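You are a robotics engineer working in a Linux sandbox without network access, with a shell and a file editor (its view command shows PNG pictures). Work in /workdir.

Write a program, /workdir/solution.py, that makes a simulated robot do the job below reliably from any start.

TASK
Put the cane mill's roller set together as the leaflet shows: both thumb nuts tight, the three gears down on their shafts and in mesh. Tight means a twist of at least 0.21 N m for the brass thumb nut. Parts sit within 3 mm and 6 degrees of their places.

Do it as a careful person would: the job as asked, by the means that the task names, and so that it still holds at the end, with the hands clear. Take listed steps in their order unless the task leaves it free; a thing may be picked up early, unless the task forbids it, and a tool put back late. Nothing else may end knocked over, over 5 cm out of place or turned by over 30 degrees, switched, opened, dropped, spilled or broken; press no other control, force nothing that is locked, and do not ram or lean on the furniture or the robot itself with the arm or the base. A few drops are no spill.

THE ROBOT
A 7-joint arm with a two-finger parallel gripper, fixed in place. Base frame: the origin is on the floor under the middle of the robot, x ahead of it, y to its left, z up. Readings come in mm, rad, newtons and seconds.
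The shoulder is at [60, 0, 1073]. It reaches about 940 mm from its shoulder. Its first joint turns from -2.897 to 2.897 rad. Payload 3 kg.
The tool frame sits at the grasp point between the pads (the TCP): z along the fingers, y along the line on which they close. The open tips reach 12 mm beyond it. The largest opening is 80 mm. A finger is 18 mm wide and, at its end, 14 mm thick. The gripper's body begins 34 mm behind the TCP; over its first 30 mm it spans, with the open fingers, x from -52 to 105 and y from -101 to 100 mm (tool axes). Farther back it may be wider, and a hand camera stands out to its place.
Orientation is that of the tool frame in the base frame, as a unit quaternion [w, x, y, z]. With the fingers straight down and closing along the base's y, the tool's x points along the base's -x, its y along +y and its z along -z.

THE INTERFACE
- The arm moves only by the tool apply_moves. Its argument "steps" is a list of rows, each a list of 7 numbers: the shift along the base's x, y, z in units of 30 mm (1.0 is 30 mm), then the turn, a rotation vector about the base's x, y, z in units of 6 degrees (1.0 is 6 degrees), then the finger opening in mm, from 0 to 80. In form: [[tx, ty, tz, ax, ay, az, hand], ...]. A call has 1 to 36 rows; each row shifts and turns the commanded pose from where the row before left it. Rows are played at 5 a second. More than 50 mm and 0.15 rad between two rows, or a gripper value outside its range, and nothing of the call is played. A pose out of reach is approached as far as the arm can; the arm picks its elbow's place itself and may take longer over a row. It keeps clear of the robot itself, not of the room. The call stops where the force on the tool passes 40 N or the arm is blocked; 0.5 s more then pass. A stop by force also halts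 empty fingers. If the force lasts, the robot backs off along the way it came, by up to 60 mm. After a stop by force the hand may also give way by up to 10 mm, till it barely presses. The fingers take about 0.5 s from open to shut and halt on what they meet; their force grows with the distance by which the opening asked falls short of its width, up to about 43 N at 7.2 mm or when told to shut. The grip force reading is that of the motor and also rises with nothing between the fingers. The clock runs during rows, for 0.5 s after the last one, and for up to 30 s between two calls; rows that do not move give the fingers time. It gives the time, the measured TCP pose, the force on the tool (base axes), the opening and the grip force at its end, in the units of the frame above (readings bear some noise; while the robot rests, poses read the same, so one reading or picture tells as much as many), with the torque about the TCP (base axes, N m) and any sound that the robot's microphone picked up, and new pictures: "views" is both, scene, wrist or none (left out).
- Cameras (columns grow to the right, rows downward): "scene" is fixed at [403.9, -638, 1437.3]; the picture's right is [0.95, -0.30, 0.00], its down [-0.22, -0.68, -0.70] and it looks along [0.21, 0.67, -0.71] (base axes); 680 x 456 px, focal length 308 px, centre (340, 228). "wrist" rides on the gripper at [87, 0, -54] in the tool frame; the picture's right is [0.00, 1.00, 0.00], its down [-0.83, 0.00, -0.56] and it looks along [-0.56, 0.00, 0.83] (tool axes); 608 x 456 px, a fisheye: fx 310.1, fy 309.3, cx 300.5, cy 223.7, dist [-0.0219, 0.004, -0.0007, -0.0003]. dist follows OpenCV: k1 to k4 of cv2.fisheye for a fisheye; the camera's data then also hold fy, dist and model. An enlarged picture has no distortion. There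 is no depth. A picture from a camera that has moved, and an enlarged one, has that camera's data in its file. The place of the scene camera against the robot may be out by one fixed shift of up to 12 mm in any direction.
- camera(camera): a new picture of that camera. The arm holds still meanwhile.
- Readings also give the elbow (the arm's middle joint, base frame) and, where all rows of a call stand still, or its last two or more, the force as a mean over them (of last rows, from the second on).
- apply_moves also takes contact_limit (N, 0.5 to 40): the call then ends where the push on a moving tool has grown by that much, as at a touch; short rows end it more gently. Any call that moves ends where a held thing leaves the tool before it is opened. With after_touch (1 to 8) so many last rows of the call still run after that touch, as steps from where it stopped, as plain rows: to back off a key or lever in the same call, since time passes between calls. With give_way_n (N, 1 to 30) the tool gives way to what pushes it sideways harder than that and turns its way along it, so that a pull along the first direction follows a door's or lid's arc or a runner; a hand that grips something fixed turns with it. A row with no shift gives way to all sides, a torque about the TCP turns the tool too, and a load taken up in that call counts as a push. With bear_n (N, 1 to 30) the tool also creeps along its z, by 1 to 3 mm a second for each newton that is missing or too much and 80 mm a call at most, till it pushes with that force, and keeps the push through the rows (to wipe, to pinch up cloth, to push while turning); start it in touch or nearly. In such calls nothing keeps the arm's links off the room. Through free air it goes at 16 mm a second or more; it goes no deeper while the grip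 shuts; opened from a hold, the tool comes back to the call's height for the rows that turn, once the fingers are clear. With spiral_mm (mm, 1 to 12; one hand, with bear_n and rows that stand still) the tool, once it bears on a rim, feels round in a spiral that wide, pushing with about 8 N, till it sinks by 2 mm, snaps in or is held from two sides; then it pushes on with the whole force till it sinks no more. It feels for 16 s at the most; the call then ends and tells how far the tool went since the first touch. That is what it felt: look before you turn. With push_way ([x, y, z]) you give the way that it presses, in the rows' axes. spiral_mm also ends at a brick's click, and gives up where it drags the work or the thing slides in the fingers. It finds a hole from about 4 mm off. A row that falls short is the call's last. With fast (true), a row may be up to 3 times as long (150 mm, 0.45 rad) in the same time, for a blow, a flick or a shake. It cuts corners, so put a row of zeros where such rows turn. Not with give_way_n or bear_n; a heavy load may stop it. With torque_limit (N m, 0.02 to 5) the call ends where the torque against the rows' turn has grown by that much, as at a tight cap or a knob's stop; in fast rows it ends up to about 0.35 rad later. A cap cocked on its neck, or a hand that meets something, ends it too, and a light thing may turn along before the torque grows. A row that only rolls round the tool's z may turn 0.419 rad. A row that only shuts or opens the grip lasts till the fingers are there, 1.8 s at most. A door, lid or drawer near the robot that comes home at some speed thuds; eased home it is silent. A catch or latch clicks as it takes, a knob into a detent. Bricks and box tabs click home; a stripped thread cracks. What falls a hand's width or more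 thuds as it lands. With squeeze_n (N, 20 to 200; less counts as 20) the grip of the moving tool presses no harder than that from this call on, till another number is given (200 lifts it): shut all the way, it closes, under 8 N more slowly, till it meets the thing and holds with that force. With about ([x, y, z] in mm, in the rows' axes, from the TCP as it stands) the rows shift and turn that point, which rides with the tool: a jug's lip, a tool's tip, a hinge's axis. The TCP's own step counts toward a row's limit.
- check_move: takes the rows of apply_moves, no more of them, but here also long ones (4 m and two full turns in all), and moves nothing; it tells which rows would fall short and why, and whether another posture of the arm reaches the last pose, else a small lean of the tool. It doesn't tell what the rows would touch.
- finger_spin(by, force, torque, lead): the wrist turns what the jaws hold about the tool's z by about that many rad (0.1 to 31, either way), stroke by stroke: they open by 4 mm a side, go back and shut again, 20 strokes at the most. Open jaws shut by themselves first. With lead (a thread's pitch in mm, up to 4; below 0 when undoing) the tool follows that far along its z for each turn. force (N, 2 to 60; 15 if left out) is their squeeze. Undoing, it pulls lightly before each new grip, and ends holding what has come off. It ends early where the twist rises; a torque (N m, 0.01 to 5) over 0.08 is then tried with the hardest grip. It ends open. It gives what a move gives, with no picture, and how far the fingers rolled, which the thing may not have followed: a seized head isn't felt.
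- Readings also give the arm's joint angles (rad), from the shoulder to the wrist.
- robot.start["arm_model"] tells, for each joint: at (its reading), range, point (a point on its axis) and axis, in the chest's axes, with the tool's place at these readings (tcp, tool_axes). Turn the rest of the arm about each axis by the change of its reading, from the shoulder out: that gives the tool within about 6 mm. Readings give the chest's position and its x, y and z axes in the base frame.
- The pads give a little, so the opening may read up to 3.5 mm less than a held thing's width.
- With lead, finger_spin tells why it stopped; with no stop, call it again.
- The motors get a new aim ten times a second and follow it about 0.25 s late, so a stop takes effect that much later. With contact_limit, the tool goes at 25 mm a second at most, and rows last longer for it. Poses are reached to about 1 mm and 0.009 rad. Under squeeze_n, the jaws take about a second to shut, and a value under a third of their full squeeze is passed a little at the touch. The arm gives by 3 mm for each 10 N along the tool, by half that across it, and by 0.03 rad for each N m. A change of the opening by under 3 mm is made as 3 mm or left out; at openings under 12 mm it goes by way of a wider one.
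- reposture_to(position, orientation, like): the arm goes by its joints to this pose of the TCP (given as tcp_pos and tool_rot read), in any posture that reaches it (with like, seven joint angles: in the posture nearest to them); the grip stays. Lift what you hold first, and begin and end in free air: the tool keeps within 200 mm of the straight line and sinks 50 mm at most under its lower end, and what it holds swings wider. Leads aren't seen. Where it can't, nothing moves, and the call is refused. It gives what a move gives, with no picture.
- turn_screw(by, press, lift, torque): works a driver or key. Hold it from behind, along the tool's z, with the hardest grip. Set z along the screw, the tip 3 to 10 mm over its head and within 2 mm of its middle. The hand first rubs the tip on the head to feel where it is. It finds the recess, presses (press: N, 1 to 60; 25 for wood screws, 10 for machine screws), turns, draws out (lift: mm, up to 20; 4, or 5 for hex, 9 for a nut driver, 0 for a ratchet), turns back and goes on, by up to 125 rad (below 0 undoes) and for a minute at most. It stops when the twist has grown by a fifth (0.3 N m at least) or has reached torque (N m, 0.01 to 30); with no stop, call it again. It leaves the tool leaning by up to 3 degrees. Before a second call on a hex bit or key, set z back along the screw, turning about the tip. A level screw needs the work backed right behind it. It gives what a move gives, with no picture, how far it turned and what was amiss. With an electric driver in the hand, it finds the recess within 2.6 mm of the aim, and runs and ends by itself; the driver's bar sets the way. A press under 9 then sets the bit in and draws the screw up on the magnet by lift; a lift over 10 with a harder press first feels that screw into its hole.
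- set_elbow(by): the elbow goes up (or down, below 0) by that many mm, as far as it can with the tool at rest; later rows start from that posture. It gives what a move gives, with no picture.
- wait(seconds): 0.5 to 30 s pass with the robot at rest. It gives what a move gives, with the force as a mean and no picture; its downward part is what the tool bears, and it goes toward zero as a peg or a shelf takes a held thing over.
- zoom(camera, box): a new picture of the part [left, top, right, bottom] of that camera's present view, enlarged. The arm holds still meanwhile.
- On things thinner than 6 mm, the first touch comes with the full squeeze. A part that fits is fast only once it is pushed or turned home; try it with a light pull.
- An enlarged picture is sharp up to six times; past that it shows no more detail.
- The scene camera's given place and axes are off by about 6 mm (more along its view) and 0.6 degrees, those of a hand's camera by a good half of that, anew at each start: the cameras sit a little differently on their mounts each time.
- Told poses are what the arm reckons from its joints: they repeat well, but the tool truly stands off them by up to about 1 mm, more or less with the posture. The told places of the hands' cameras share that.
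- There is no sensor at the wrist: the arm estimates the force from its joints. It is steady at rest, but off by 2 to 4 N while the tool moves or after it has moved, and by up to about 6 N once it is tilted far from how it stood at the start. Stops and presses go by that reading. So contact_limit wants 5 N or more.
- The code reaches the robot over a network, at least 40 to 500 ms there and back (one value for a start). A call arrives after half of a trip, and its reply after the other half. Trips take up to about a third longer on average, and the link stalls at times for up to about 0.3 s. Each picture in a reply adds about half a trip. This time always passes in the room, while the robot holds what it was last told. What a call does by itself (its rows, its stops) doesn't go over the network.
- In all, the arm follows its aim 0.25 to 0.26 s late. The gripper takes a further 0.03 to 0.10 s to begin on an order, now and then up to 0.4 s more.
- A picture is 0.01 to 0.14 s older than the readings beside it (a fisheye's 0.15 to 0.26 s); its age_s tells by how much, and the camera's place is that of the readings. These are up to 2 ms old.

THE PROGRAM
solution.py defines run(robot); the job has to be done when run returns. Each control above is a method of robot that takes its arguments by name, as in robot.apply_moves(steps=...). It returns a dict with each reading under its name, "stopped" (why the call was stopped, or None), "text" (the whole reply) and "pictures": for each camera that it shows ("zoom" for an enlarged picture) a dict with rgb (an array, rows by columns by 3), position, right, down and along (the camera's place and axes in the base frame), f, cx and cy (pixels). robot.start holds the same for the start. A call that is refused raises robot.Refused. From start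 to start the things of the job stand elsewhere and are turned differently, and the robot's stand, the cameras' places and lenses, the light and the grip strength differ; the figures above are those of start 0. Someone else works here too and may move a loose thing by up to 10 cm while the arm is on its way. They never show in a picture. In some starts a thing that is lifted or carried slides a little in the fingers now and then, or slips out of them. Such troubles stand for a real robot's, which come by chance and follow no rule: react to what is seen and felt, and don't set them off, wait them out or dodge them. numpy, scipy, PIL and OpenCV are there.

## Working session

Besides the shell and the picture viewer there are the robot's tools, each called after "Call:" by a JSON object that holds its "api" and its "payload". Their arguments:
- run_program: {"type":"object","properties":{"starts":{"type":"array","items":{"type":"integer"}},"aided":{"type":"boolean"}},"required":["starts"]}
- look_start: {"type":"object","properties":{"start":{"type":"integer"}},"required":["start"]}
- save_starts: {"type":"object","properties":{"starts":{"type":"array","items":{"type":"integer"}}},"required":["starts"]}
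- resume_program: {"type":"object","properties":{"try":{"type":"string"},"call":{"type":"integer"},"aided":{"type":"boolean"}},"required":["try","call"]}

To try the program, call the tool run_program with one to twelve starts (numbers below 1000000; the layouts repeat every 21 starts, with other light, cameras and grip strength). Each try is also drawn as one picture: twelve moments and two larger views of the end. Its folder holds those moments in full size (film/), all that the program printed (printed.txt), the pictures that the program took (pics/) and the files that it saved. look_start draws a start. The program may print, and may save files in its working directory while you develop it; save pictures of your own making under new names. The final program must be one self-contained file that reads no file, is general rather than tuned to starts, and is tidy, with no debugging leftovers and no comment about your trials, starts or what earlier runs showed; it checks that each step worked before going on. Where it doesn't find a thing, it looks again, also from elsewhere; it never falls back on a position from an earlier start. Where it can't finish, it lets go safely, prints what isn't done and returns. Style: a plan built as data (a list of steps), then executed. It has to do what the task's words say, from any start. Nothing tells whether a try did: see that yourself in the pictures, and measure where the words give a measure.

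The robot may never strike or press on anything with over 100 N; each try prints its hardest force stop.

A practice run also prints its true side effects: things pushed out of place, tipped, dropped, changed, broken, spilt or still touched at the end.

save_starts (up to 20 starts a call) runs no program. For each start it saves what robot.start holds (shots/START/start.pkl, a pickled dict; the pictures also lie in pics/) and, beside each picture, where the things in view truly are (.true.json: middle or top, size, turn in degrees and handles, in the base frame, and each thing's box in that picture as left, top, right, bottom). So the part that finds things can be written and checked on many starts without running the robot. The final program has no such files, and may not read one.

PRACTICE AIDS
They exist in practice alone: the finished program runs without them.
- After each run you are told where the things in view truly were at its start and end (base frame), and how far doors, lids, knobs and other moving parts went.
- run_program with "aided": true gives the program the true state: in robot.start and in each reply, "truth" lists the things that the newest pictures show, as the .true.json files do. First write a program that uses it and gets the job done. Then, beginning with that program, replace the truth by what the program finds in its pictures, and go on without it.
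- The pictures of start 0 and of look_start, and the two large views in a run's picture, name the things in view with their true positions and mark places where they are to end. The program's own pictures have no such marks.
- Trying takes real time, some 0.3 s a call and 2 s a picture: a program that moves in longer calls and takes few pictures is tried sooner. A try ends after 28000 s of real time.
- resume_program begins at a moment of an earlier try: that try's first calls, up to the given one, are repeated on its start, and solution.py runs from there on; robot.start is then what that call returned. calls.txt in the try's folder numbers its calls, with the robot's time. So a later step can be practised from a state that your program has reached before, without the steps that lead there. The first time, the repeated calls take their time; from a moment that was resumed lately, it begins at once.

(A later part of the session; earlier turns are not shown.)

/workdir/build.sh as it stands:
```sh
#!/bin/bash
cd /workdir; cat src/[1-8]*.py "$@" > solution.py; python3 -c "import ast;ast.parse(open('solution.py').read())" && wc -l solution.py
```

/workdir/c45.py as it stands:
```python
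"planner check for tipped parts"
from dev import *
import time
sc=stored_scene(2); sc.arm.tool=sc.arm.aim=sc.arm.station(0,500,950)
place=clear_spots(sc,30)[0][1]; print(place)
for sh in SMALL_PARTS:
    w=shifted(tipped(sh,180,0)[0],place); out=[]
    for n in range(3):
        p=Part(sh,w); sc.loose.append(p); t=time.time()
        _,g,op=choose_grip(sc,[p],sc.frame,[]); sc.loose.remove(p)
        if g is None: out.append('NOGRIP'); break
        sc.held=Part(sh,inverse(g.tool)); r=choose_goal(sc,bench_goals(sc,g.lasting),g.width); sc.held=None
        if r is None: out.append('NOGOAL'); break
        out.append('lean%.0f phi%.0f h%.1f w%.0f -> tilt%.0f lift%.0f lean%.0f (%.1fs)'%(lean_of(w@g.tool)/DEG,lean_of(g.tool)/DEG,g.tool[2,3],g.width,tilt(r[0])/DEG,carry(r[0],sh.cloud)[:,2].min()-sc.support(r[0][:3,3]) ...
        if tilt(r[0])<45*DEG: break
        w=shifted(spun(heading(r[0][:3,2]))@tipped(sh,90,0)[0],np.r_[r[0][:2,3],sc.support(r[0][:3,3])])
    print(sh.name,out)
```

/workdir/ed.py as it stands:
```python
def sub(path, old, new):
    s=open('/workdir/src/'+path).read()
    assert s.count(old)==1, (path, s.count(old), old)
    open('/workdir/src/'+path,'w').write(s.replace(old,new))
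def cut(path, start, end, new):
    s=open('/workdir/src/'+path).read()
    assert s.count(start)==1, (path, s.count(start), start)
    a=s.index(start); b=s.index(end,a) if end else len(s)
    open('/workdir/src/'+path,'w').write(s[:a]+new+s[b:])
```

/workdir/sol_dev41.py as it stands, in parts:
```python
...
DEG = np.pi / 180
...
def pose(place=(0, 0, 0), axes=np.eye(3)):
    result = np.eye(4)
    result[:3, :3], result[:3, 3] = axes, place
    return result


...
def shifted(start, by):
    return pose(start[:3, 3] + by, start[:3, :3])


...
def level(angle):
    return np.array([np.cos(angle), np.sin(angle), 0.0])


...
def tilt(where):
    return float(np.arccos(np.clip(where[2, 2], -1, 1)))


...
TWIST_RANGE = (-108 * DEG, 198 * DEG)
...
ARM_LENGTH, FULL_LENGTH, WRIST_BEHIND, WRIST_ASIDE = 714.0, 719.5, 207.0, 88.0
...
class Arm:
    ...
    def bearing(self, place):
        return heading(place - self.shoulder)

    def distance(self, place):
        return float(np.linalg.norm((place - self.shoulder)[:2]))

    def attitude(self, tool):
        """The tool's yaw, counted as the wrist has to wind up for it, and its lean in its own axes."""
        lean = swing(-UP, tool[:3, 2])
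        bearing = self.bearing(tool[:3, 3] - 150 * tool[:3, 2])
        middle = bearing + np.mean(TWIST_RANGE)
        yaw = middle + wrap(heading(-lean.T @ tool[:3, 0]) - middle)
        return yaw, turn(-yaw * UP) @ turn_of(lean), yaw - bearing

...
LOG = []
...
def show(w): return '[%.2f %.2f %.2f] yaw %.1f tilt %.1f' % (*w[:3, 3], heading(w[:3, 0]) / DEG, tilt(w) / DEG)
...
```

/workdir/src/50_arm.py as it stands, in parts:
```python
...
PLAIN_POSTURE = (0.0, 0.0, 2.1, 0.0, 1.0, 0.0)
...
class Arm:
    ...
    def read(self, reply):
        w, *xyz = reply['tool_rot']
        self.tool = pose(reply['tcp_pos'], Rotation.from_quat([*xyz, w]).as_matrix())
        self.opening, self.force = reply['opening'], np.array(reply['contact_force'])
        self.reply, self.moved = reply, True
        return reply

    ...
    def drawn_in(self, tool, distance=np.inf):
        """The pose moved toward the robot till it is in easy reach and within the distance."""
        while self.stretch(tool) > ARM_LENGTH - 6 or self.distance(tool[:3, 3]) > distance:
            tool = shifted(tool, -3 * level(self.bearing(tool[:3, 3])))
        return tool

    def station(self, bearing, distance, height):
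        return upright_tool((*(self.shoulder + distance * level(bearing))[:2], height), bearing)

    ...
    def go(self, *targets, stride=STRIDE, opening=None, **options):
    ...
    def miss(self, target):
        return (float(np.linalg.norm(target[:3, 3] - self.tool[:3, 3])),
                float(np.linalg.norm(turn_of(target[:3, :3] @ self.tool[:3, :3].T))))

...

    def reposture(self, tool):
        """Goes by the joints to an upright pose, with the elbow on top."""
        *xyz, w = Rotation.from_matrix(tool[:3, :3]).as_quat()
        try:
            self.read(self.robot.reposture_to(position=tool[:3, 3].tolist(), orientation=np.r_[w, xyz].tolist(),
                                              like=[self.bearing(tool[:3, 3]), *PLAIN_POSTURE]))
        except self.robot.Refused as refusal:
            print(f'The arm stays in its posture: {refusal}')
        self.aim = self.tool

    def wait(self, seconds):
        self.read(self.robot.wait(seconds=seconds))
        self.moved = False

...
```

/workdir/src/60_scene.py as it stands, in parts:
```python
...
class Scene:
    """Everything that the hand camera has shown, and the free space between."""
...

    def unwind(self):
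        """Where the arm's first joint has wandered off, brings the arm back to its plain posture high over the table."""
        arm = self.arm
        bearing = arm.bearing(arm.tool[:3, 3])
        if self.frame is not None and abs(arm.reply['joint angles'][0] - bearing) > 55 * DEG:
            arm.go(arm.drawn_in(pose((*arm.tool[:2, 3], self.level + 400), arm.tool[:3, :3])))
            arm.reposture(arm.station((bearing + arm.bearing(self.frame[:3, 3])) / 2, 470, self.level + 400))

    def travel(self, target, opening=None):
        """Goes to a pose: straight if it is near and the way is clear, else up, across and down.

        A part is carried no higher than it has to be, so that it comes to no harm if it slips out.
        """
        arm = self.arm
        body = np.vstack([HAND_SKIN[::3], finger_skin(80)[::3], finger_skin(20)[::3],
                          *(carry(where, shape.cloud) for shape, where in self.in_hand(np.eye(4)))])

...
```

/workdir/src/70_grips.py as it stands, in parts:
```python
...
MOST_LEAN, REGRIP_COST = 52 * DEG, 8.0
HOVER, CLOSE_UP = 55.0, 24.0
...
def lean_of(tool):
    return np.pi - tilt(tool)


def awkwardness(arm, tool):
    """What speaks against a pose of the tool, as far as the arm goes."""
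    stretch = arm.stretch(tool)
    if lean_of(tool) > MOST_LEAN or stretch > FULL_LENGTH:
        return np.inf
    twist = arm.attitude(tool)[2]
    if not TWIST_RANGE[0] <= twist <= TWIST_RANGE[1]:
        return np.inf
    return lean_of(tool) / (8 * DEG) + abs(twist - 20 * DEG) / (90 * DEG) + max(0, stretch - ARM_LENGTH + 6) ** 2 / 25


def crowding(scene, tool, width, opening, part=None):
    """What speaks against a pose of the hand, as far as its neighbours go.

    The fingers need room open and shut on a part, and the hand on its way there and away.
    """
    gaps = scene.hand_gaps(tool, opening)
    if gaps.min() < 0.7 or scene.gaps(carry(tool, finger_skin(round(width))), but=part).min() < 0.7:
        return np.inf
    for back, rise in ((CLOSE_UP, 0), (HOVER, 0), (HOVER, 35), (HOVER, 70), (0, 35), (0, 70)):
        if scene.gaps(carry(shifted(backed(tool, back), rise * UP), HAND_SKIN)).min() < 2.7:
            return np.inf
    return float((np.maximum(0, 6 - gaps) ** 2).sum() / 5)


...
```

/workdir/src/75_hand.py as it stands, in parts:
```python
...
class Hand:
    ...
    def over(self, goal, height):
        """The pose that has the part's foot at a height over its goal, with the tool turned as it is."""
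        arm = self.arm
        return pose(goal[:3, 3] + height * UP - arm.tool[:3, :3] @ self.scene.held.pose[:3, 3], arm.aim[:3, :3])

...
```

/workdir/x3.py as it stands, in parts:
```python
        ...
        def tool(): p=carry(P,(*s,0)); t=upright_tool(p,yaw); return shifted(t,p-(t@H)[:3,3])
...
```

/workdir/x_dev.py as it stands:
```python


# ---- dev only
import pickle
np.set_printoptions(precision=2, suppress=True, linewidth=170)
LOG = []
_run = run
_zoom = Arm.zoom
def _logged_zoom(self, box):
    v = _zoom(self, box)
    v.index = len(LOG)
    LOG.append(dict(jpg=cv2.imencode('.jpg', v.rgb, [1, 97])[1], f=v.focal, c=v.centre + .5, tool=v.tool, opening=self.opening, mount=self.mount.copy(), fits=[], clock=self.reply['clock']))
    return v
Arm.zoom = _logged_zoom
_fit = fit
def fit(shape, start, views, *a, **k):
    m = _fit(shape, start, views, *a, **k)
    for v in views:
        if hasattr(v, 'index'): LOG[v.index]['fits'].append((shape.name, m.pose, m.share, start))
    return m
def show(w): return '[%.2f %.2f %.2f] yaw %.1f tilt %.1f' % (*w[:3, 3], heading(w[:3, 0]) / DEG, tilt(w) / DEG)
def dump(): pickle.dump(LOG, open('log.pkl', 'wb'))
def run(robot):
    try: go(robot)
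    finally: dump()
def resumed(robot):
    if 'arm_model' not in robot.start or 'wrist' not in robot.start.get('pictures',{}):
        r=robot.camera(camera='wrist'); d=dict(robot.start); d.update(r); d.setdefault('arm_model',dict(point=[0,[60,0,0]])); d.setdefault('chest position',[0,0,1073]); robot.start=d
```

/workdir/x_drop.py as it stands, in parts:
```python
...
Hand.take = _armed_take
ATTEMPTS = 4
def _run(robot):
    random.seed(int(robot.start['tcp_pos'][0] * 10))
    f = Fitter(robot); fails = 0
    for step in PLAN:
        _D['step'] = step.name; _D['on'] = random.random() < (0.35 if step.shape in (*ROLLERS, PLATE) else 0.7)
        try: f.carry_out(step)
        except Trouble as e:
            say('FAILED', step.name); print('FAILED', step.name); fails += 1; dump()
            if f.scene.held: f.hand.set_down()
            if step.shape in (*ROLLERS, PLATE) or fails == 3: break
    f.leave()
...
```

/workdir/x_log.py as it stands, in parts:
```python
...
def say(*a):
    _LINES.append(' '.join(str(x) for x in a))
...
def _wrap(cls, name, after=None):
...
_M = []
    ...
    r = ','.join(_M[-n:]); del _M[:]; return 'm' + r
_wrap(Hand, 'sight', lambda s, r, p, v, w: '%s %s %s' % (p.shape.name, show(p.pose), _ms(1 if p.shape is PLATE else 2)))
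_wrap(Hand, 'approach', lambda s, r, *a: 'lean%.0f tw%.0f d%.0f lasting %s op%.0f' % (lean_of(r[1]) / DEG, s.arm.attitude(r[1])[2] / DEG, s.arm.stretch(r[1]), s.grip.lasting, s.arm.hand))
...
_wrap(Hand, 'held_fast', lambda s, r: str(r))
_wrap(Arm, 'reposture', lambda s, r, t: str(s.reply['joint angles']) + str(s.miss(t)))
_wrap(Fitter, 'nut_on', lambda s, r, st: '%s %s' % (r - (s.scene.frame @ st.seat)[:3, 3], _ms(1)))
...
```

```bash
cd /workdir && export OMP_NUM_THREADS=1 OPENBLAS_NUM_THREADS=1; ls sc; python3 c14.py 0 1 2 3 4 5 6 7 8 9 10 11 13 14 15 16 17 18 19 > /tmp/c14_old.txt 2>&1; python3 c45.py; python3 - <<'E'
from ed import *
cut('70_grips.py',"def awkwardness(","def crowding(",'''def awkwardness(arm, tool):
    """What speaks against a pose of the tool, as far as the arm goes.

    A leaning hand backs off sideways; pointing outward near the robot, it would come in line with the forearm.
    """
    place, along = tool[:3, 3], tool[:3, 2]
    if lean_of(tool) > MOST_LEAN:
        return np.inf
    stretch = max(arm.stretch(tool), arm.stretch(shifted(tool, -HOVER * along * (1, 1, 0))))
    twist = arm.attitude(tool)[2]
    if stretch > FULL_LENGTH or not TWIST_RANGE[0] <= twist <= TWIST_RANGE[1]:
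        return np.inf
    outward = np.arcsin(along @ level(arm.bearing(place))) - max(10, (arm.distance(place) - 500) / 7) * DEG
    return (lean_of(tool) / (8 * DEG) + abs(twist - 20 * DEG) / (90 * DEG) + max(0, outward) / (2 * DEG)
            + max(0, stretch - ARM_LENGTH + 6) ** 2 / 25)


''')
E
python3 c14.py 0 1 2 3 4 5 6 7 8 9 10 11 13 14 15 16 17 18 19 > /tmp/c14_new.txt 2>&1; diff <(sed 's/([0-9]*s)//' /tmp/c14_old.txt) <(sed 's/([0-9]*s)//' /tmp/c14_new.txt) | cut -c1-250; python3 c45.py
```

```text
0.pkl
1.pkl
10.pkl
11.pkl
12.pkl
13.pkl
14.pkl
15.pkl
16.pkl
17.pkl
18.pkl
19.pkl
2.pkl
3.pkl
4.pkl
5.pkl
6.pkl
7.pkl
8.pkl
9.pkl
Still running in the background as job /tmp/bash_jobs.1000/b4f495403362 (pid 22470).
```

```bash
cd /workdir && grep -l "stays in its posture" runs/*/printed.txt; grep -h reposture runs/03[4-9]*/log.txt runs/041*/log.txt runs/043*/log.txt | wc -l;  grep -h "fell short" runs/03[4-9]*/printed.txt runs/041*/printed.txt runs/043*/printed.txt | sort | uniq -c; cat runs/037*/printed.txt runs/039*/printed.txt runs/041*/printed.txt runs/043*/printed.txt | sed 's/^[^:]*: //' | cut -c1-70 | sort | uniq -c | sort -rn
```

```text
runs/044_start503/printed.txt
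runs/044_start510/printed.txt
runs/044_start514/printed.txt
8
      1 second small roller: the arm fell short of a pose
     35 The roller set is assembled.
     15 no small roller was found
     10 no bush was found
      8 solution.py:1139: RuntimeWarning: Mean of empty slice.
      8   shares.append(shown.mean() + 0.05)
      8   ret = ret.dtype.type(ret / rcount)
      5 the small roller could not be made out in the fingers
      5 no large gear was found
      4 the bush was not where it had been
      4 the arm was stopped: stopped in row 3: the held thing left the tool; t
      3 the thumb nut was not where it had been
      3 the thread did not take the nut
      3 the small gear was not where it had been
      3 the bush does not go home
      2 what was taken for a bush is a thumb nut
      2 the small roller was not where it had been
      2 the large gear was not where it had been
      2 the arm was stopped: stopped in row 8: the held thing left the tool; t
      2 the arm was stopped: stopped in row 1: the force on the tool passed it
      2 second small roller, bearing plate, first thumb nut, second thumb nut,
      2 second small roller did not work out
      1 what was taken for a small roller is a large roller
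      1 there is no way to take the thumb nut
      1 there is no way to take the small roller
      1 there is no way to take the bush
      1 the large roller was not where it had been
      1 the large roller nearly slid out of the fingers
      1 the bush does not show on its seat
      1 the arm was stopped: stopped in row 7: the held thing left the tool; t
      1 the arm was stopped: stopped in row 6: the held thing left the tool; t
      1 the arm was stopped: stopped in row 5: the held thing left the tool; t
      1 the arm was stopped: stopped in row 4: the held thing left the tool; t
      1 the arm was stopped: stopped in row 15: the held thing left the tool; 
      1 the arm was stopped: stopped in row 10: the held thing left the tool; 
      1 the arm fell short of a pose
      1 large gear, first small gear, second small gear
      1 large gear did not work out
      1 bush of the second small roller, large gear, first small gear, second 
      1 bush of the second small roller did not work out
      1 bush of the first small roller, bush of the second small roller, large
      1 bush of the first small roller did not work out
```

```bash
cd /workdir; J=/tmp/bash_jobs.1000/b4f495403362; cat $J/rc; cat $J/stdout | cut -c1-260; cat $J/stderr; wc -l /tmp/c14_*.txt; ps aux | grep -E "c14|c45" | head -3
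```

```text
0.pkl
1.pkl
10.pkl
11.pkl
12.pkl
13.pkl
14.pkl
15.pkl
16.pkl
17.pkl
18.pkl
19.pkl
2.pkl
3.pkl
4.pkl
5.pkl
6.pkl
7.pkl
8.pkl
9.pkl
[423.89 278.67 740.87]
bush ['lean44 phi136 h-2.3 w32 -> tilt102 lift18 lean34 (9.6s)', 'lean45 phi45 h19.8 w32 -> tilt24 lift-0 lean21 (2.7s)']
thumb nut ['lean48 phi132 h-2.1 w30 -> tilt102 lift6 lean30 (6.8s)', 'lean45 phi45 h18.8 w30 -> tilt24 lift0 lean21 (2.8s)']
large gear ['lean48 phi132 h-2.1 w65 -> tilt93 lift12 lean39 (5.9s)', 'lean51 phi40 h28.5 w24 -> tilt12 lift0 lean28 (2.1s)']
small gear ['lean48 phi132 h-2.1 w50 -> tilt93 lift18 lean39 (7.8s)', 'lean50 phi40 h28.5 w24 -> tilt12 lift0 lean28 (1.9s)']
  12 /tmp/c14_new.txt
  19 /tmp/c14_old.txt
  31 total
agent    23232  0.0  0.0   4320  2652 ?        S    00:56   0:00 grep -E c14|c45cat: /tmp/bash_jobs.1000/b4f495403362/rc: No such file or directory
```

```bash
cd /workdir && export OMP_NUM_THREADS=1 OPENBLAS_NUM_THREADS=1; python3 - <<'E'
from ed import *
cut('50_arm.py',"    def reposture(self, tool):","    def wait(self",'''    def contorted(self):
        """Whether the first joint has wandered off the tool's bearing, or the wrist has flipped over."""
        joints = self.reply['joint angles']
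        return abs(joints[0] - self.bearing(self.tool[:3, 3])) > 55 * DEG or abs(joints[4]) > 120 * DEG

    def reposture(self, tool):
        """Goes by the joints to an upright pose, with the elbow on top; tells whether there was a way."""
        *xyz, w = Rotation.from_matrix(tool[:3, :3]).as_quat()
        try:
            self.read(self.robot.reposture_to(position=tool[:3, 3].tolist(), orientation=np.r_[w, xyz].tolist(),
                                              like=[self.bearing(tool[:3, 3]), *PLAIN_POSTURE]))
        except self.robot.Refused:
            return False
        self.aim = self.tool
        return True

''')
cut('60_scene.py',"    def unwind(self):","    def travel(",'''    def unwind(self):
        """Brings a contorted arm back to its plain posture, high over the table."""
        arm = self.arm
        if self.frame is None or not arm.contorted():
            return
        here, middle = arm.bearing(arm.tool[:3, 3]), arm.bearing(self.frame[:3, 3])
        arm.go(arm.drawn_in(pose((*arm.tool[:2, 3], self.level + 400), arm.tool[:3, :3])))
        for bearing, distance, height in (((here + middle) / 2, 470, 400), (here, 520, 480), (middle, 420, 450)):
            if arm.reposture(arm.station(bearing, distance, self.level + height)):
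                return
            arm.go(arm.station(bearing, distance, self.level + height))

''')
E
sed -i "s/_wrap(Hand, 'sight', lambda s, r, p, v, w: '%s %s %s' % (p.shape.name, show(p.pose), _ms(1 if p.shape is PLATE else 2)))/_wrap(Hand, 'sight', lambda s, r, p, v, w: '%s %s %s' % (p.shape.name, show(p.pose), _top()))/" x_log.py
python3 - <<'E'
s=open('/workdir/x_log.py').read()
s=s.replace("_wrap(Hand, 'sight',","""_R = []
_readings = readings
def readings(*a):
    r = _readings(*a); _R.extend(r); return r
def _top():
    r = ' '.join('%s/%.0f:%.2f' % (sh.name.split()[0][0] + sh.name.split()[-1][0], tilt(w) / DEG, m) for m, sh, w in sorted(_R, key=lambda x: -x[0])[:3]); del _R[:]; del _M[:]; return r
_doubt = Scene.doubt
def _logged_doubt(self, part):
    say('t%d v%d' % (self.arm.reply['clock'], len(LOG) - 1), 'doubt', part.shape.name, show(part.pose), _top()); return _doubt(self, part)
Scene.doubt = _logged_doubt
_wrap(Hand, 'sight',""",1)
s=s.replace("lambda s, r, t: str(s.reply['joint angles']) + str(s.miss(t)))","lambda s, r, t: str(r) + str(s.reply['joint angles']))")
open('/workdir/x_log.py','w').write(s)
E
sleep 330; J=/tmp/bash_jobs.1000/b4f495403362; cat $J/rc; tail -n +26 $J/stdout | cut -c1-260
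```

```text
0
[423.89 278.67 740.87]
bush ['lean44 phi136 h-2.3 w32 -> tilt102 lift18 lean34 (8.5s)', 'lean35 phi55 h19.3 w32 -> tilt30 lift0 lean25 (2.3s)']
thumb nut ['lean48 phi132 h-2.1 w30 -> tilt102 lift6 lean30 (5.8s)', 'lean40 phi50 h18.6 w30 -> tilt24 lift0 lean26 (2.6s)']
large gear ['lean48 phi132 h-2.1 w65 -> tilt93 lift12 lean39 (5.7s)', 'lean50 phi40 h28.5 w24 -> tilt12 lift0 lean28 (2.1s)']
small gear ['lean48 phi132 h-2.1 w50 -> tilt93 lift18 lean39 (7.5s)', 'lean10 phi80 h24.4 w24 -> tilt30 lift0 lean50 (2.6s)']
```

```bash
cd /workdir && sed -i 's/(0.35 if step.shape in (\*ROLLERS, PLATE) else 0.7)/(0.1 if step.shape in (*ROLLERS, PLATE) else 0.75)/; s/^ATTEMPTS = 4/ATTEMPTS = 5/' x_drop.py && ./build.sh x_dev.py x_log.py x_drop.py && cat c31.py
```

```text
2250 solution.py
import glob,re,sys,ast
import numpy as np
for d in sorted(glob.glob('runs/%s_start*'%sys.argv[1])):
    L=open(d+'/log.txt').read().split('\n')
    for i,l in enumerate(L):
        if ' DROP ' in l:
            m=re.match(r't(\d+) DROP (.*?) \[(.*?)\].*over (\S+) in frame \[(.*)\]',l)
            p=np.array(m[3].split(),float); fr=np.array(m[5].split(),float)
            T=ast.literal_eval(L[i+1].strip()[6:])
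            T=[t for t in T if m[2].split()[0] in t[0] or m[2] in('bush','thumb nut')]
            t=min(T,key=lambda t:np.linalg.norm(np.array(t[1][:2])-p[:2])+(500 if t[1][2] in(822,856,875) or (t[1][2]==863 and t[2]==0) else 0)) if T else None
            res=next(x for x in L[i:]+['FAILED end'] if '=====' in x or x.startswith('FAILED'))
            n=sum('recover' in x for x in L[i:L.index(res,i)]) if res in L[i:] else -1
            print(d[-3:],'t'+m[1],m[2],'h%.0f'%float(m[4]),'fr',fr[:2].round().astype(int),'->',t and ('d%.0f z%.0f tilt%d'%(np.linalg.norm(np.array(t[1][:2])-p[:2]),t[1][2],t[2])),'FAIL' if res.startswith('FAILED') else 'ok%d'%n)
```

Call:
{"api": "run_program", "payload": {"starts": [520,521,522,523,524,525,526,527,528,529], "aided": true}}

```text
start 520: the program ran to its end; ended at 2529 s after 1649 calls; force stops 0; side effects: none; picture: runs/045_start520/film.png
truly, at the start (base frame, mm): cane mill frame middle [617.0, -411.0, 800.0], turned -167.0 degrees; large mill roller middle [533.0, -215.0, 767.0], turned -42.0 degrees; brass bush middle [399.0, -508.0, 751.0], turned -54.0 degrees; large gear middle [288.0, -499.0, 755.0], turned -144.0 degrees; small mill roller middle [913.0, -209.0, 803.0], turned -4.0 degrees; brass bush middle [330.0, -557.0, 751.0], turned -54.0 degrees; small gear middle [360.0, -448.0, 755.0], turned -127.0 degrees; small mill roller middle [770.0, -276.0, 803.0], turned 20.0 degrees; brass bush middle [261.0, -607.0, 751.0], turned -54.0 degrees; small gear middle [209.0, -572.0, 755.0], turned 46.0 degrees; bearing plate middle [374.0, -683.0, 771.0], turned 13.0 degrees; brass thumb nut middle [805.0, -140.0, 753.0], turned -169.0 degrees; brass thumb nut middle [874.0, -56.0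, 753.0], turned 60.0 degrees; gear tray middle [348.0, -582.0, 748.0], turned -144.0 degrees
truly, at the end (base frame, mm): cane mill frame middle [615.0, -410.0, 800.0], turned -168.0 degrees; large mill roller middle [619.0, -428.0, 822.0], turned -28.0 degrees; large gear middle [619.0, -428.0, 875.0], turned -121.0 degrees; small mill roller middle [646.0, -386.0, 822.0], turned -79.0 degrees; brass bush middle [491.0, -508.0, 755.0], turned -170.0 degrees; small gear middle [530.0, -503.0, 765.0], turned 12.0 degrees; small mill roller middle [576.0, -401.0, 822.0], turned 3.0 degrees; brass bush middle [576.0, -400.0, 856.0], turned 10.0 degrees; small gear middle [576.0, -401.0, 875.0], turned -171.0 degrees; bearing plate middle [614.0, -407.0, 863.0], turned -168.0 degrees; brass thumb nut middle [527.0, -429.0, 863.0], turned -86.0 degrees; brass thumb nut middle [703.0, -390.0, 863.0], turned 143.0 degrees
FAILED bush of the second small roller
FAILED second small gear

start 521: the program ran to its end; ended at 1658 s after 971 calls; force stops 0; side effects: none; picture: runs/045_start521/film.png
truly, at the start (base frame, mm): cane mill frame middle [774.0, 62.0, 800.0], turned -162.0 degrees; large mill roller middle [559.0, 129.0, 799.0], turned 77.0 degrees; brass bush middle [724.0, -160.0, 751.0], turned 158.0 degrees; large gear middle [610.0, -262.0, 755.0], turned -97.0 degrees; small mill roller middle [667.0, 576.0, 761.0], turned 8.0 degrees; brass bush middle [682.0, -271.0, 751.0], turned -7.0 degrees; small gear middle [621.0, -174.0, 755.0], turned -80.0 degrees; small mill roller middle [784.0, 477.0, 803.0], turned -110.0 degrees; brass bush middle [671.0, -355.0, 751.0], turned -7.0 degrees; small gear middle [600.0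, -349.0, 755.0], turned -63.0 degrees; bearing plate middle [810.0, -336.0, 770.0], turned 138.0 degrees; brass thumb nut middle [582.0, 387.0, 753.0], turned -93.0 degrees; brass thumb nut middle [693.0, 399.0, 753.0], turned 104.0 degrees; gear tray middle [711.0, -274.0, 748.0], turned -97.0 degrees
truly, at the end (base frame, mm): cane mill frame middle [773.0, 61.0, 800.0], turned -162.0 degrees; large mill roller middle [779.0, 43.0, 822.0], turned 69.0 degrees; brass bush middle [803.0, 88.0, 856.0], turned 153.0 degrees; large gear middle [778.0, 43.0, 875.0], turned -108.0 degrees; small mill roller middle [802.0, 88.0, 822.0], turned -2.0 degrees; small gear middle [803.0, 88.0, 875.0], turned -1.0 degrees; small mill roller middle [733.0, 66.0, 822.0], turned -142.0 degrees; brass bush middle [734.0, 66.0, 856.0], turned 16.0 degrees; small gear middle [733.0, 66.0, 875.0], turned 38.0 degrees; bearing plate middle [773.0, 64.0, 863.0], turned -162.0 degrees; brass thumb nut middle [859.0, 90.0, 863.0], turned 44.0 degrees; brass thumb nut middle [687.0, 35.0, 863.0], turned -100.0 degrees

start 522: the program ran to its end; ended at 1728 s after 1008 calls; force stops 0; side effects: cm roller0 was dropped, not set down; cm bush0 was dropped, not set down; cm gear0 was dropped, not set down; cm gear1 was dropped, not set down; picture: runs/045_start522/film.png
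truly, at the start (base frame, mm): cane mill frame middle [427.0, 561.0, 800.0], turned 49.0 degrees; large mill roller middle [187.0, 642.0, 803.0], turned -160.0 degrees; brass bush middle [566.0, 420.0, 751.0], turned 7.0 degrees; large gear middle [546.0, 225.0, 755.0], turned -44.0 degrees; small mill roller middle [88.0, 714.0, 803.0], turned -172.0 degrees; brass bush middle [595.0, 277.0, 751.0], turned 46.0 degrees; small gear middle [482.0, 285.0, 755.0], turned -27.0 degrees; small mill roller middle [282.0, 826.0, 803.0], turned -127.0 degrees; brass bush middle [672.0, 218.0, 751.0], turned -149.0 degrees; small gear middle [612.0, 150.0, 755.0], turned 163.0 degrees; bearing plate middle [743.0, 343.0, 771.0], turned -35.0 degrees; brass thumb nut middle [92.0, 806.0, 753.0], turned 131.0 degrees; brass thumb nut middle [162.0, 786.0, 753.0], turned -129.0 degrees; gear tray middle [616.0, 298.0, 748.0], turned -44.0 degrees
truly, at the end (base frame, mm): cane mill frame middle [428.0, 559.0, 800.0], turned 48.0 degrees; large mill roller middle [414.0, 572.0, 822.0], turned 67.0 degrees; brass bush middle [417.0, 521.0, 856.0], turned 123.0 degrees; large gear middle [414.0, 572.0, 875.0], turned -18.0 degrees; small mill roller middle [464.0, 575.0, 822.0], turned 146.0 degrees; small gear middle [464.0, 575.0, 875.0], turned -42.0 degrees; small mill roller middle [417.0, 521.0, 822.0], turned -137.0 degrees; brass bush middle [464.0, 575.0, 856.0], turned -100.0 degrees; small gear middle [417.0, 520.0, 875.0], turned 133.0 degrees; bearing plate middle [430.0, 557.0, 863.0], turned 49.0 degrees; brass thumb nut middle [369.0, 491.0, 863.0], turned -166.0 degrees; brass thumb nut middle [488.0, 626.0, 863.0], turned 33.0 degrees

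start 523: the program ran to its end; ended at 2922 s after 1624 calls; force stops 0; side effects: none; picture: runs/045_start523/film.png
truly, at the start (base frame, mm): cane mill frame middle [725.0, 96.0, 800.0], turned -102.0 degrees; large mill roller middle [587.0, 159.0, 799.0], turned 46.0 degrees; brass bush middle [661.0, -139.0, 751.0], turned -52.0 degrees; large gear middle [574.0, -251.0, 755.0], turned -74.0 degrees; small mill roller middle [731.0, 513.0, 803.0], turned -125.0 degrees; brass bush middle [644.0, -231.0, 751.0], turned 16.0 degrees; small gear middle [747.0, -103.0, 755.0], turned -150.0 degrees; small mill roller middle [579.0, 415.0, 803.0], turned -60.0 degrees; brass bush middle [667.0, -313.0, 751.0], turned 16.0 degrees; small gear middle [598.0, -336.0, 755.0], turned -40.0 degrees; bearing plate middle [764.0, -296.0, 770.0], turned -66.0 degrees; brass thumb nut middle [776.0, 372.0, 753.0], turned -34.0 degrees; brass thumb nut middle [601.0, 562.0, 749.0], turned 96.0 degrees; gear tray middle [673.0, -223.0, 748.0], turned -74.0 degrees
truly, at the end (base frame, mm): cane mill frame middle [724.0, 96.0, 800.0], turned -102.0 degrees; large mill roller middle [743.0, 92.0, 822.0], turned 38.0 degrees; large gear middle [743.0, 92.0, 875.0], turned -51.0 degrees; small mill roller middle [715.0, 135.0, 822.0], turned -142.0 degrees; brass bush middle [703.0, -40.0, 747.0], turned 18.0 degrees; small gear middle [742.0, -7.0, 865.0], turned -179.0 degrees; small mill roller middle [700.0, 65.0, 822.0], turned -86.0 degrees; small gear middle [700.0, 65.0, 875.0], turned -79.0 degrees; bearing plate middle [721.0, 96.0, 863.0], turned -102.0 degrees; brass thumb nut middle [742.0, 184.0, 863.0], turned 89.0 degrees;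 brass thumb nut middle [704.0, 8.0, 863.0], turned 162.0 degrees
FAILED bush of the second small roller
FAILED second small gear

start 524: the program ran to its end; ended at 3062 s after 1825 calls; force stops 0; side effects: cm bush1 was dropped, not set down; cm gear2 was dropped, not set down; cm nut1 was dropped, not set down; picture: runs/045_start524/film.png
truly, at the start (base frame, mm): cane mill frame middle [520.0, 498.0, 800.0], turned -43.0 degrees; large mill roller middle [374.0, 301.0, 799.0], turned 95.0 degrees; brass bush middle [615.0, 267.0, 751.0], turned -100.0 degrees; large gear middle [595.0, 172.0, 755.0], turned -53.0 degrees; small mill roller middle [230.0, 664.0, 803.0], turned -45.0 degrees; brass bush middle [652.0, 216.0, 751.0], turned 37.0 degrees; small gear middle [541.0, 242.0, 755.0], turned -36.0 degrees; small mill roller middle [344.0, 604.0, 803.0], turned 167.0 degrees; brass bush middle [704.0, 148.0, 751.0], turned 37.0 degrees; small gear middle [648.0, 102.0, 755.0], turned -19.0 degrees; bearing plate middle [790.0, 259.0, 771.0], turned -76.0 degrees; brass thumb nut middle [153.0, 686.0, 753.0], turned 3.0 degrees; brass thumb nut middle [180.0, 767.0, 753.0], turned -168.0 degrees; gear tray middle [676.0, 234.0, 748.0], turned -53.0 degrees
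truly, at the end (base frame, mm): cane mill frame middle [521.0, 497.0, 800.0], turned -43.0 degrees; large mill roller middle [533.0, 510.0, 822.0], turned 98.0 degrees; brass bush middle [536.0, 460.0, 856.0], turned -113.0 degrees; large gear middle [533.0, 510.0, 875.0], turned 6.0 degrees; small mill roller middle [536.0, 460.0, 822.0], turned -73.0 degrees; brass bush middle [483.0, 509.0, 856.0], turned -28.0 degrees; small gear middle [536.0, 459.0, 875.0], turned -72.0 degrees; small mill roller middle [483.0, 509.0, 822.0], turned 94.0 degrees; small gear middle [551.0, 418.0, 773.0], turned 5.0 degrees; bearing plate middle [519.0, 495.0, 863.0], turned -43.0 degrees; brass thumb nut middle [585.0, 434.0, 863.0], turned 136.0 degrees; brass thumb nut middle [143.0, 729.0, 759.0], turned 157.0 degrees
FAILED second thumb nut
FAILED second small gear

start 525: the program ran to its end; ended at 1916 s after 1288 calls; force stops 0; side effects: cm gear2 was dropped, not set down; cm bush1 was dropped, not set down; cm nut0 was dropped, not set down; picture: runs/045_start525/film.png
truly, at the start (base frame, mm): cane mill frame middle [690.0, -3.0, 800.0], turned -175.0 degrees; large mill roller middle [611.0, 259.0, 803.0], turned -151.0 degrees; brass bush middle [629.0, -222.0, 751.0], turned 4.0 degrees; large gear middle [563.0, -312.0, 755.0], turned -86.0 degrees; small mill roller middle [821.0, 493.0, 766.0], turned 170.0 degrees; brass bush middle [635.0, -307.0, 751.0], turned 4.0 degrees; small gear middle [557.0, -225.0, 755.0], turned -69.0 degrees; small mill roller middle [694.0, 434.0, 803.0], turned -177.0 degrees; brass bush middle [642.0, -391.0, 751.0], turned 4.0 degrees; small gear middle [570.0, -400.0, 755.0], turned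 -52.0 degrees; bearing plate middle [721.0, -305.0, 771.0], turned 105.0 degrees; brass thumb nut middle [742.0, 324.0, 753.0], turned 76.0 degrees; brass thumb nut middle [697.0, 376.0, 753.0], turned -29.0 degrees; roller tray middle [708.0, 323.0, 748.0], turned -92.0 degrees
truly, at the end (base frame, mm): cane mill frame middle [689.0, -3.0, 800.0], turned -175.0 degrees; large mill roller middle [691.0, -22.0, 822.0], turned 175.0 degrees; large gear middle [691.0, -23.0, 875.0], turned -96.0 degrees; small mill roller middle [723.0, 17.0, 822.0], turned 117.0 degrees; brass bush middle [630.0, -82.0, 757.0], turned -6.0 degrees; small gear middle [652.0, 11.0, 875.0], turned -11.0 degrees; small mill roller middle [652.0, 11.0, 822.0], turned 162.0 degrees; small gear middle [723.0, 17.0, 875.0], turned -70.0 degrees; bearing plate middle [690.0, 0.0, 863.0], turned -175.0 degrees; brass thumb nut middle [779.0, 6.0, 863.0], turned 48.0 degrees; brass thumb nut middle [600.0, -10.0, 863.0], turned 33.0 degrees
FAILED bush of the second small roller

start 526: the program crashed; ended at 1922 s after 1121 calls; force stops 0; side effects: cm bush1 is still touched; picture: runs/045_start526/film.png
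truly, at the start (base frame, mm): cane mill frame middle [664.0, -57.0, 800.0], turned -27.0 degrees; large mill roller middle [701.0, 64.0, 767.0], turned -159.0 degrees; brass bush middle [636.0, -266.0, 751.0], turned 2.0 degrees; large gear middle [567.0, -354.0, 755.0], turned -88.0 degrees; small mill roller middle [699.0, 389.0, 803.0], turned 89.0 degrees; brass bush middle [639.0, -351.0, 751.0], turned 2.0 degrees; small gear middle [564.0, -266.0, 755.0], turned -71.0 degrees; small mill roller middle [717.0, 150.0, 803.0], turned -173.0 degrees; brass bush middle [642.0, -436.0, 751.0], turned 2.0 degrees; small gear middle [570.0, -442.0, 755.0], turned -54.0 degrees; bearing plate middle [747.0, -442.0, 770.0], turned -141.0 degrees; brass thumb nut middle [589.0, 360.0, 753.0], turned -174.0 degrees; brass thumb nut middle [696.0, 263.0, 753.0], turned -131.0 degrees
truly, at the end (base frame, mm): cane mill frame middle [665.0, -58.0, 800.0], turned -27.0 degrees; large mill roller middle [673.0, -41.0, 822.0], turned 23.0 degrees; brass bush middle [673.0, -41.0, 856.0], turned -5.0 degrees; large gear middle [567.0, -354.0, 755.0], turned -88.0 degrees; small mill roller middle [624.0, -56.0, 822.0], turned 43.0 degrees; brass bush middle [616.0, -250.0, 961.0], turned 164.0 degrees; small gear middle [564.0, -266.0, 755.0], turned -71.0 degrees; small mill roller middle [689.0, -89.0, 822.0], turned 131.0 degrees; brass bush middle [690.0, -89.0, 856.0], turned -61.0 degrees; small gear middle [570.0, -442.0, 755.0], turned -54.0 degrees; bearing plate middle [664.0, -60.0, 863.0], turned -27.0 degrees; brass thumb nut middle [744.0, -99.0, 863.0], turned -109.0 degrees; brass thumb nut middle [715.0, -100.0, 868.0], turned -116.0 degrees; gear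 tray middle [669.0, -351.0, 748.0], turned -88.0 degrees; leaflet middle [958.0, -23.0, 873.0], turned -86.0 degrees
FAILED second thumb nut
FAILED bush of the second small roller
Traceback (most recent call last):
  File "solution.py", line 2238, in _run
    try: f.carry_out(step)
         ~~~~~~~~~~~^^^^^^
  File "solution.py", line 2130, in g
    try: r = f(self, *a, **k)
             ~^^^^^^^^^^^^^^^
  File "solution.py", line 1794, in carry_out
    raise Trouble(f'{step.name} did not work out')
<run_path>.Trouble: bush of the second small roller did not work out

During handling of the above exception, another exception occurred:

Traceback (most recent call last):
  File "solution.py", line 2114, in run
    try: go(robot)
         ~~^^^^^^^
  File "solution.py", line 2198, in go
    try: _run(robot)
         ~~~~^^^^^^^
  File "solution.py", line 2241, in _run
    if f.scene.held: f.hand.set_down()
                     ~~~~~~~~~~~~~~~^^
  File "solution.py", line 2130, in g
    try: r = f(self, *a, **k)
             ~^^^^^^^^^^^^^^^
  File "solution.py", line 1739, in set_down
    raise Trouble(f'there is no place to set the {shape.name} down')
<run_path>.Trouble: there is no place to set the bush down

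start 527: the program ran to its end; ended at 2164 s after 1215 calls; force stops 0; side effects: cm gear1 was dropped, not set down; cm nut0 was dropped, not set down; picture: runs/045_start527/film.png
truly, at the start (base frame, mm): cane mill frame middle [424.0, 518.0, 800.0], turned -128.0 degrees; large mill roller middle [267.0, 566.0, 803.0], turned -55.0 degrees; brass bush middle [642.0, 327.0, 751.0], turned -6.0 degrees; large gear middle [583.0, 131.0, 755.0], turned -45.0 degrees; small mill roller middle [198.0, 826.0, 803.0], turned -61.0 degrees; brass bush middle [618.0, 215.0, 751.0], turned 135.0 degrees; small gear middle [521.0, 194.0, 755.0], turned -28.0 degrees; small mill roller middle [257.0, 761.0, 803.0], turned 88.0 degrees; brass bush middle [694.0, 122.0, 751.0], turned 45.0 degrees; small gear middle [666.0, 56.0, 755.0], turned 113.0 degrees; bearing plate middle [792.0, 220.0, 771.0], turned -108.0 degrees; brass thumb nut middle [123.0, 647.0, 753.0], turned 69.0 degrees; brass thumb nut middle [208.0, 682.0, 753.0], turned -19.0 degrees; gear tray middle [655.0, 203.0, 748.0], turned -45.0 degrees; roller tray middle [201.0, 659.0, 748.0], turned -49.0 degrees
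truly, at the end (base frame, mm): 
FAILED second thumb nut

start 528: the program ran to its end; ended at 1955 s after 1163 calls; force stops 1, the hardest at 40 N; side effects: none; picture: runs/045_start528/film.png
truly, at the start (base frame, mm): cane mill frame middle [493.0, 527.0, 800.0], turned 127.0 degrees; large mill roller middle [282.0, 440.0, 767.0], turned 43.0 degrees; brass bush middle [615.0, 375.0, 751.0], turned -166.0 degrees; large gear middle [563.0, 164.0, 755.0], turned -47.0 degrees; small mill roller middle [120.0, 864.0, 766.0], turned -142.0 degrees; brass bush middle [616.0, 213.0, 751.0], turned 43.0 degrees; small gear middle [503.0, 228.0, 755.0], turned -30.0 degrees; small mill roller middle [170.0, 668.0, 803.0], turned 60.0 degrees; brass bush middle [674.0, 151.0, 751.0], turned 43.0 degrees; small gear middle [607.0, 93.0, 755.0], turned -132.0 degrees; bearing plate middle [723.0, 266.0, 771.0], turned -114.0 degrees; brass thumb nut middle [272.0, 602.0, 753.0], turned -110.0 degrees; brass thumb nut middle [-4.0, 720.0, 749.0], turned 170.0 degrees; gear tray middle [637.0, 234.0, 748.0], turned -47.0 degrees
truly, at the end (base frame, mm): cane mill frame middle [493.0, 526.0, 800.0], turned 126.0 degrees; large mill roller middle [477.0, 515.0, 822.0], turned -26.0 degrees; brass bush middle [485.0, 566.0, 856.0], turned 159.0 degrees; large gear middle [476.0, 515.0, 875.0], turned -26.0 degrees; small mill roller middle [527.0, 507.0, 822.0], turned -173.0 degrees; brass bush middle [566.0, 423.0, 747.0], turned 54.0 degrees; small gear middle [485.0, 566.0, 875.0], turned -61.0 degrees; small mill roller middle [485.0, 566.0, 822.0], turned 36.0 degrees; small gear middle [527.0, 507.0, 875.0], turned -90.0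 degrees; bearing plate middle [495.0, 528.0, 863.0], turned 126.0 degrees; brass thumb nut middle [547.0, 454.0, 863.0], turned 0.0 degrees; brass thumb nut middle [440.0, 599.0, 863.0], turned -81.0 degrees
FAILED bush of the second small roller

start 529: the program ran to its end; ended at 1496 s after 910 calls; force stops 0; side effects: none; picture: runs/045_start529/film.png
truly, at the start (base frame, mm): cane mill frame middle [769.0, 150.0, 800.0], turned 69.0 degrees; large mill roller middle [560.0, 102.0, 799.0], turned 92.0 degrees; brass bush middle [630.0, -68.0, 751.0], turned 0.0 degrees; large gear middle [558.0, -153.0, 755.0], turned -90.0 degrees; small mill roller middle [768.0, 543.0, 803.0], turned -41.0 degrees; brass bush middle [635.0, -186.0, 751.0], turned 82.0 degrees; small gear middle [558.0, -65.0, 755.0], turned -73.0 degrees; small mill roller middle [573.0, 656.0, 761.0], turned 4.0 degrees; brass bush middle [630.0, -238.0, 751.0], turned 0.0 degrees; small gear middle [558.0, -241.0, 755.0], turned -56.0 degrees; bearing plate middle [779.0, -168.0, 770.0], turned -160.0 degrees; brass thumb nut middle [512.0, 529.0, 753.0], turned -2.0 degrees; brass thumb nut middle [717.0, 357.0, 753.0], turned -29.0 degrees; roller tray middle [649.0, 443.0, 748.0], turned -85.0 degrees
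truly, at the end (base frame, mm): cane mill frame middle [768.0, 150.0, 800.0], turned 69.0 degrees; large mill roller middle [750.0, 156.0, 822.0], turned 86.0 degrees; brass bush middle [684.0, -36.0, 751.0], turned 10.0 degrees; large gear middle [750.0, 157.0, 875.0], turned -97.0 degrees; small gear middle [771.0, 110.0, 875.0], turned 140.0 degrees; small mill roller middle [771.0, 110.0, 822.0], turned -47.0 degrees; small gear middle [797.0, 178.0, 875.0], turned 23.0 degrees; bearing plate middle [772.0, 149.0, 863.0], turned 69.0 degrees; brass thumb nut middle [802.0, 234.0, 863.0], turned 152.0 degrees; brass thumb nut middle [737.0, 66.0, 863.0], turned -70.0 degrees; gear tray middle [660.0, -153.0, 748.0], turned -90.0 degrees
FAILED bush of the second small roller
```

```bash
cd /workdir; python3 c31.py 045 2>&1
```

```text
520 t471 thumb nut h109 fr [-144 -129] -> d18 z753 tilt0 ok1
520 t642 bush h155 fr [83 73] -> d40 z756 tilt90 ok1
520 t734 bush h50 fr [276  80] -> d28 z751 tilt0 ok1
520 t1346 large gear h49 fr [253  50] -> d22 z755 tilt0 ok1
520 t1457 small gear h165 fr [26 -3] -> d110 z765 tilt90 ok1
521 t162 small roller h49 fr [ -84 -287] -> d40 z765 tilt90 ok1
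521 t497 thumb nut h51 fr [ -62 -235] -> d14 z753 tilt0 ok1
521 t702 thumb nut h49 fr [  42 -316] -> d13 z753 tilt0 ok2
521 t967 bush h50 fr [142 218] -> d34 z751 tilt0 ok1
521 t1057 bush h50 fr [136 242] -> d36 z751 tilt0 ok1
521 t1139 bush h72 fr [ 92 165] -> d2 z753 tilt49 ok2
521 t1352 large gear h125 fr [121 138] -> d6 z758 tilt13 ok1
521 t1549 small gear h155 fr [131  81] -> d18 z751 tilt0 ok1
522 t117 large roller h139 fr [-72  50] -> d114 z767 tilt90 ok1
522 t409 thumb nut h79 fr [ 45 210] -> d11 z753 tilt0 ok2
522 t652 thumb nut h14 fr [-80 275] -> d1 z753 tilt1 ok1
522 t852 bush h50 fr [ -45 -322] -> d25 z751 tilt0 ok1
522 t984 bush h212 fr [-39 -66] -> d283 z751 tilt180 ok1
522 t1198 large gear h136 fr [ -87 -135] -> d38 z753 tilt171 ok1
522 t1450 small gear h154 fr [-105 -117] -> d22 z751 tilt0 ok1
522 t1548 small gear h108 fr [ -75 -168] -> d17 z758 tilt19 ok2
523 t300 thumb nut h45 fr [-410 -195] -> d29 z749 tilt0 ok1
523 t693 bush h165 fr [117   7] -> d19 z747 tilt0 ok1
523 t800 bush h94 fr [214   0] -> d19 z754 tilt15 ok1
523 t1551 large gear h49 fr [281 -20] -> d21 z755 tilt0 ok1
523 t1666 small gear h49 fr [349  17] -> d22 z755 tilt0 ok1
523 t1779 small gear h165 fr [81 32] -> d18 z865 tilt0 FAIL
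524 t157 small roller h89 fr [-168  -29] -> d39 z777 tilt69 ok1
524 t377 bearing plate h60 fr [336 -35] -> d15 z771 tilt0 ok1
524 t475 thumb nut h109 fr [-228  -19] -> d17 z753 tilt0 ok1
524 t677 thumb nut h139 fr [-195   28] -> d267 z759 tilt90 FAIL
524 t1311 bush h154 fr [152 -41] -> d26 z751 tilt0 ok1
524 t1607 small gear h165 fr [144 -49] -> d69 z773 tilt0 ok1
525 t362 thumb nut h155 fr [ -72 -114] -> d14 z749 tilt0 ok2
525 t810 bush h94 fr [ 50 192] -> d11 z751 tilt0 ok1
525 t907 bush h212 fr [47 87] -> d26 z757 tilt126 ok1
525 t1585 large gear h124 fr [ 89 138] -> d11 z763 tilt23 ok1
525 t1727 small gear h139 fr [ 53 139] -> d5 z759 tilt22 ok1
525 t1849 small gear h112 fr [ 61 121] -> d4 z751 tilt0 ok1
526 t571 thumb nut h165 fr [ 60 -13] -> d3 z863 tilt0 FAIL
526 t1445 bush h154 fr [  84 -121] -> d55 z751 tilt180 ok1
526 t1551 bush h124 fr [  85 -172] -> d26 z751 tilt180 ok2
527 t279 thumb nut h139 fr [  -8 -149] -> d3 z753 tilt0 ok1
527 t462 thumb nut h154 fr [ -25 -105] -> None FAIL
527 t1004 bush h49 fr [ 84 256] -> None ok1
527 t1205 large gear h63 fr [185 346] -> None ok1
527 t1321 small gear h49 fr [160 242] -> None ok2
527 t1515 small gear h165 fr [27 24] -> None ok3
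528 t495 thumb nut h45 fr [375 191] -> d21 z753 tilt0 ok1
528 t680 thumb nut h154 fr [135  63] -> d8 z749 tilt0 ok1
528 t898 bush h165 fr [-124    7] -> d4 z747 tilt0 ok1
528 t1016 bush h14 fr [-324   65] -> d16 z751 tilt0 ok2
528 t1685 large gear h165 fr [-152   31] -> d133 z755 tilt0 ok1
528 t1795 small gear h109 fr [-244   52] -> d6 z763 tilt20 ok1
529 t396 thumb nut h139 fr [144  79] -> d42 z753 tilt180 ok1
529 t617 thumb nut h43 fr [213 196] -> d23 z753 tilt180 ok2
529 t936 bush h125 fr [-197   13] -> d8 z751 tilt0 ok1
529 t1178 large gear h49 fr [-294   57] -> d13 z755 tilt0 ok1
529 t1288 small gear h79 fr [-182   67] -> d64 z751 tilt180 ok1
529 t1417 small gear h28 fr [-75 170] -> d23 z751 tilt0 ok1
```

```bash
cd /workdir && sect(){ awk "/===== $2 done/{f=1;next} f&&/=====|^FAILED/{print;exit} f" runs/045_start$1/log.txt | grep -v " play \| lower \| EXTRA\| measure " | cut -c1-200 | head -${3:-22}; echo; }; sect 523 "bush of the first small roller"; sect 528 "bush of the first small roller"; sect 529 "bush of the first small roller";
```

```text
t917 v107 doubt bush [702.98 -39.51 740.19] yaw -0.0 tilt 0.0 
t942 v110 search bush missing 0 ['[702.99 -39.84 740.16] yaw -0.0 tilt 0.0']
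t942 v110 approach TROUBLE there is no way to take the bush m0.06,-0.00
t947 v110 recover 
t947 v110 doubt bush [702.99 -39.84 740.16] yaw -0.0 tilt 0.0 
t969 v113 search bush missing 0 ['[702.85 -39.66 740.50] yaw -0.0 tilt 0.0']
t969 v113 approach TROUBLE there is no way to take the bush m0.56,0.41
t976 v113 recover 
t976 v113 doubt bush [702.85 -39.66 740.50] yaw -0.0 tilt 0.0 
t1145 v151 search bush missing 1 []
t1145 v151 approach TROUBLE there is no way to take the bush m0.36,0.43
t1170 v151 recover 
t1315 v186 search bush missing 1 []
t1315 v186 approach TROUBLE no bush was found m0.25,0.49
t1339 v186 recover 
t1492 v221 search bush missing 1 []
t1492 v221 approach TROUBLE no bush was found m0.33,0.47
t1492 v221 carry_out TROUBLE bush of the second small roller did not work out m
FAILED bush of the second small roller

t1104 v150 doubt bush [565.15 423.32 741.25] yaw 0.0 tilt 0.0 
t1127 v153 search bush missing 0 ['[565.30 423.34 741.15] yaw 0.0 tilt 0.0']
t1127 v153 approach TROUBLE there is no way to take the bush m0.67
t1132 v153 recover 
t1132 v153 doubt bush [565.30 423.34 741.15] yaw 0.0 tilt 0.0 
t1154 v156 search bush missing 0 ['[565.96 421.90 740.79] yaw -0.0 tilt 0.0']
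t1154 v156 approach TROUBLE there is no way to take the bush m0.63,0.29
t1163 v156 recover 
t1163 v156 doubt bush [565.96 421.90 740.79] yaw -0.0 tilt 0.0 
t1329 v194 search bush missing 1 []
t1329 v194 approach TROUBLE there is no way to take the bush m0.28,0.42
t1355 v194 recover 
t1488 v229 search bush missing 1 []
t1488 v229 approach TROUBLE no bush was found m0.73,0.00
t1509 v229 recover 
t1635 v264 search bush missing 1 []
t1635 v264 approach TROUBLE no bush was found m0.73,0.26
t1635 v264 carry_out TROUBLE bush of the second small roller did not work out m
FAILED bush of the second small roller

t1056 v146 sight bush [684.10 -36.55 743.27] yaw 0.1 tilt 0.0 bb/0:0.89 bb/0:0.77 bb/1:0.77
t1058 v147 sight bush [684.10 -36.40 743.28] yaw 0.1 tilt 0.0 bb/0:0.89 bb/0:0.76 bb/0:0.76
t1058 v147 approach lean0 tw73 d548 lasting True op46
t1067 v147 recover 
t1076 v148 sight bush [683.89 -37.05 743.27] yaw 0.0 tilt 0.0 bb/0:0.89 bb/1:0.75 bb/1:0.75
t1078 v149 sight bush [683.94 -37.06 743.29] yaw 0.0 tilt 0.0 bb/0:0.91 bb/0:0.78 bb/0:0.77
t1078 v149 approach lean0 tw-66 d548 lasting True op46
t1088 v149 recover 
t1095 v150 sight bush [684.04 -36.42 743.27] yaw 0.1 tilt 0.0 bb/0:0.88 bb/0:0.75 bb/0:0.74
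t1098 v151 sight bush [684.09 -36.34 743.28] yaw 0.2 tilt 0.0 bb/0:0.89 bb/0:0.77 bb/0:0.77
t1098 v151 approach lean0 tw73 d548 lasting True op46
t1107 v151 recover 
t1114 v152 sight bush [684.06 -36.89 743.27] yaw 0.0 tilt 0.0 bb/0:0.89 bb/1:0.75 bb/1:0.75
t1117 v153 sight bush [684.07 -36.96 743.29] yaw -0.2 tilt 0.0 bb/0:0.89 bb/0:0.76 bb/0:0.76
t1117 v153 approach lean0 tw-66 d548 lasting True op46
t1127 v153 recover 
t1135 v154 sight bush [684.05 -36.42 743.26] yaw 0.1 tilt 0.0 bb/0:0.89 bb/0:0.76 bb/0:0.76
t1138 v155 sight bush [684.15 -36.36 743.28] yaw 0.1 tilt 0.0 bb/0:0.90 bb/0:0.77 bb/0:0.77
t1138 v155 approach lean0 tw73 d548 lasting True op46
t1142 v155 carry_out TROUBLE bush of the second small roller did not work out m
FAILED bush of the second small roller
```

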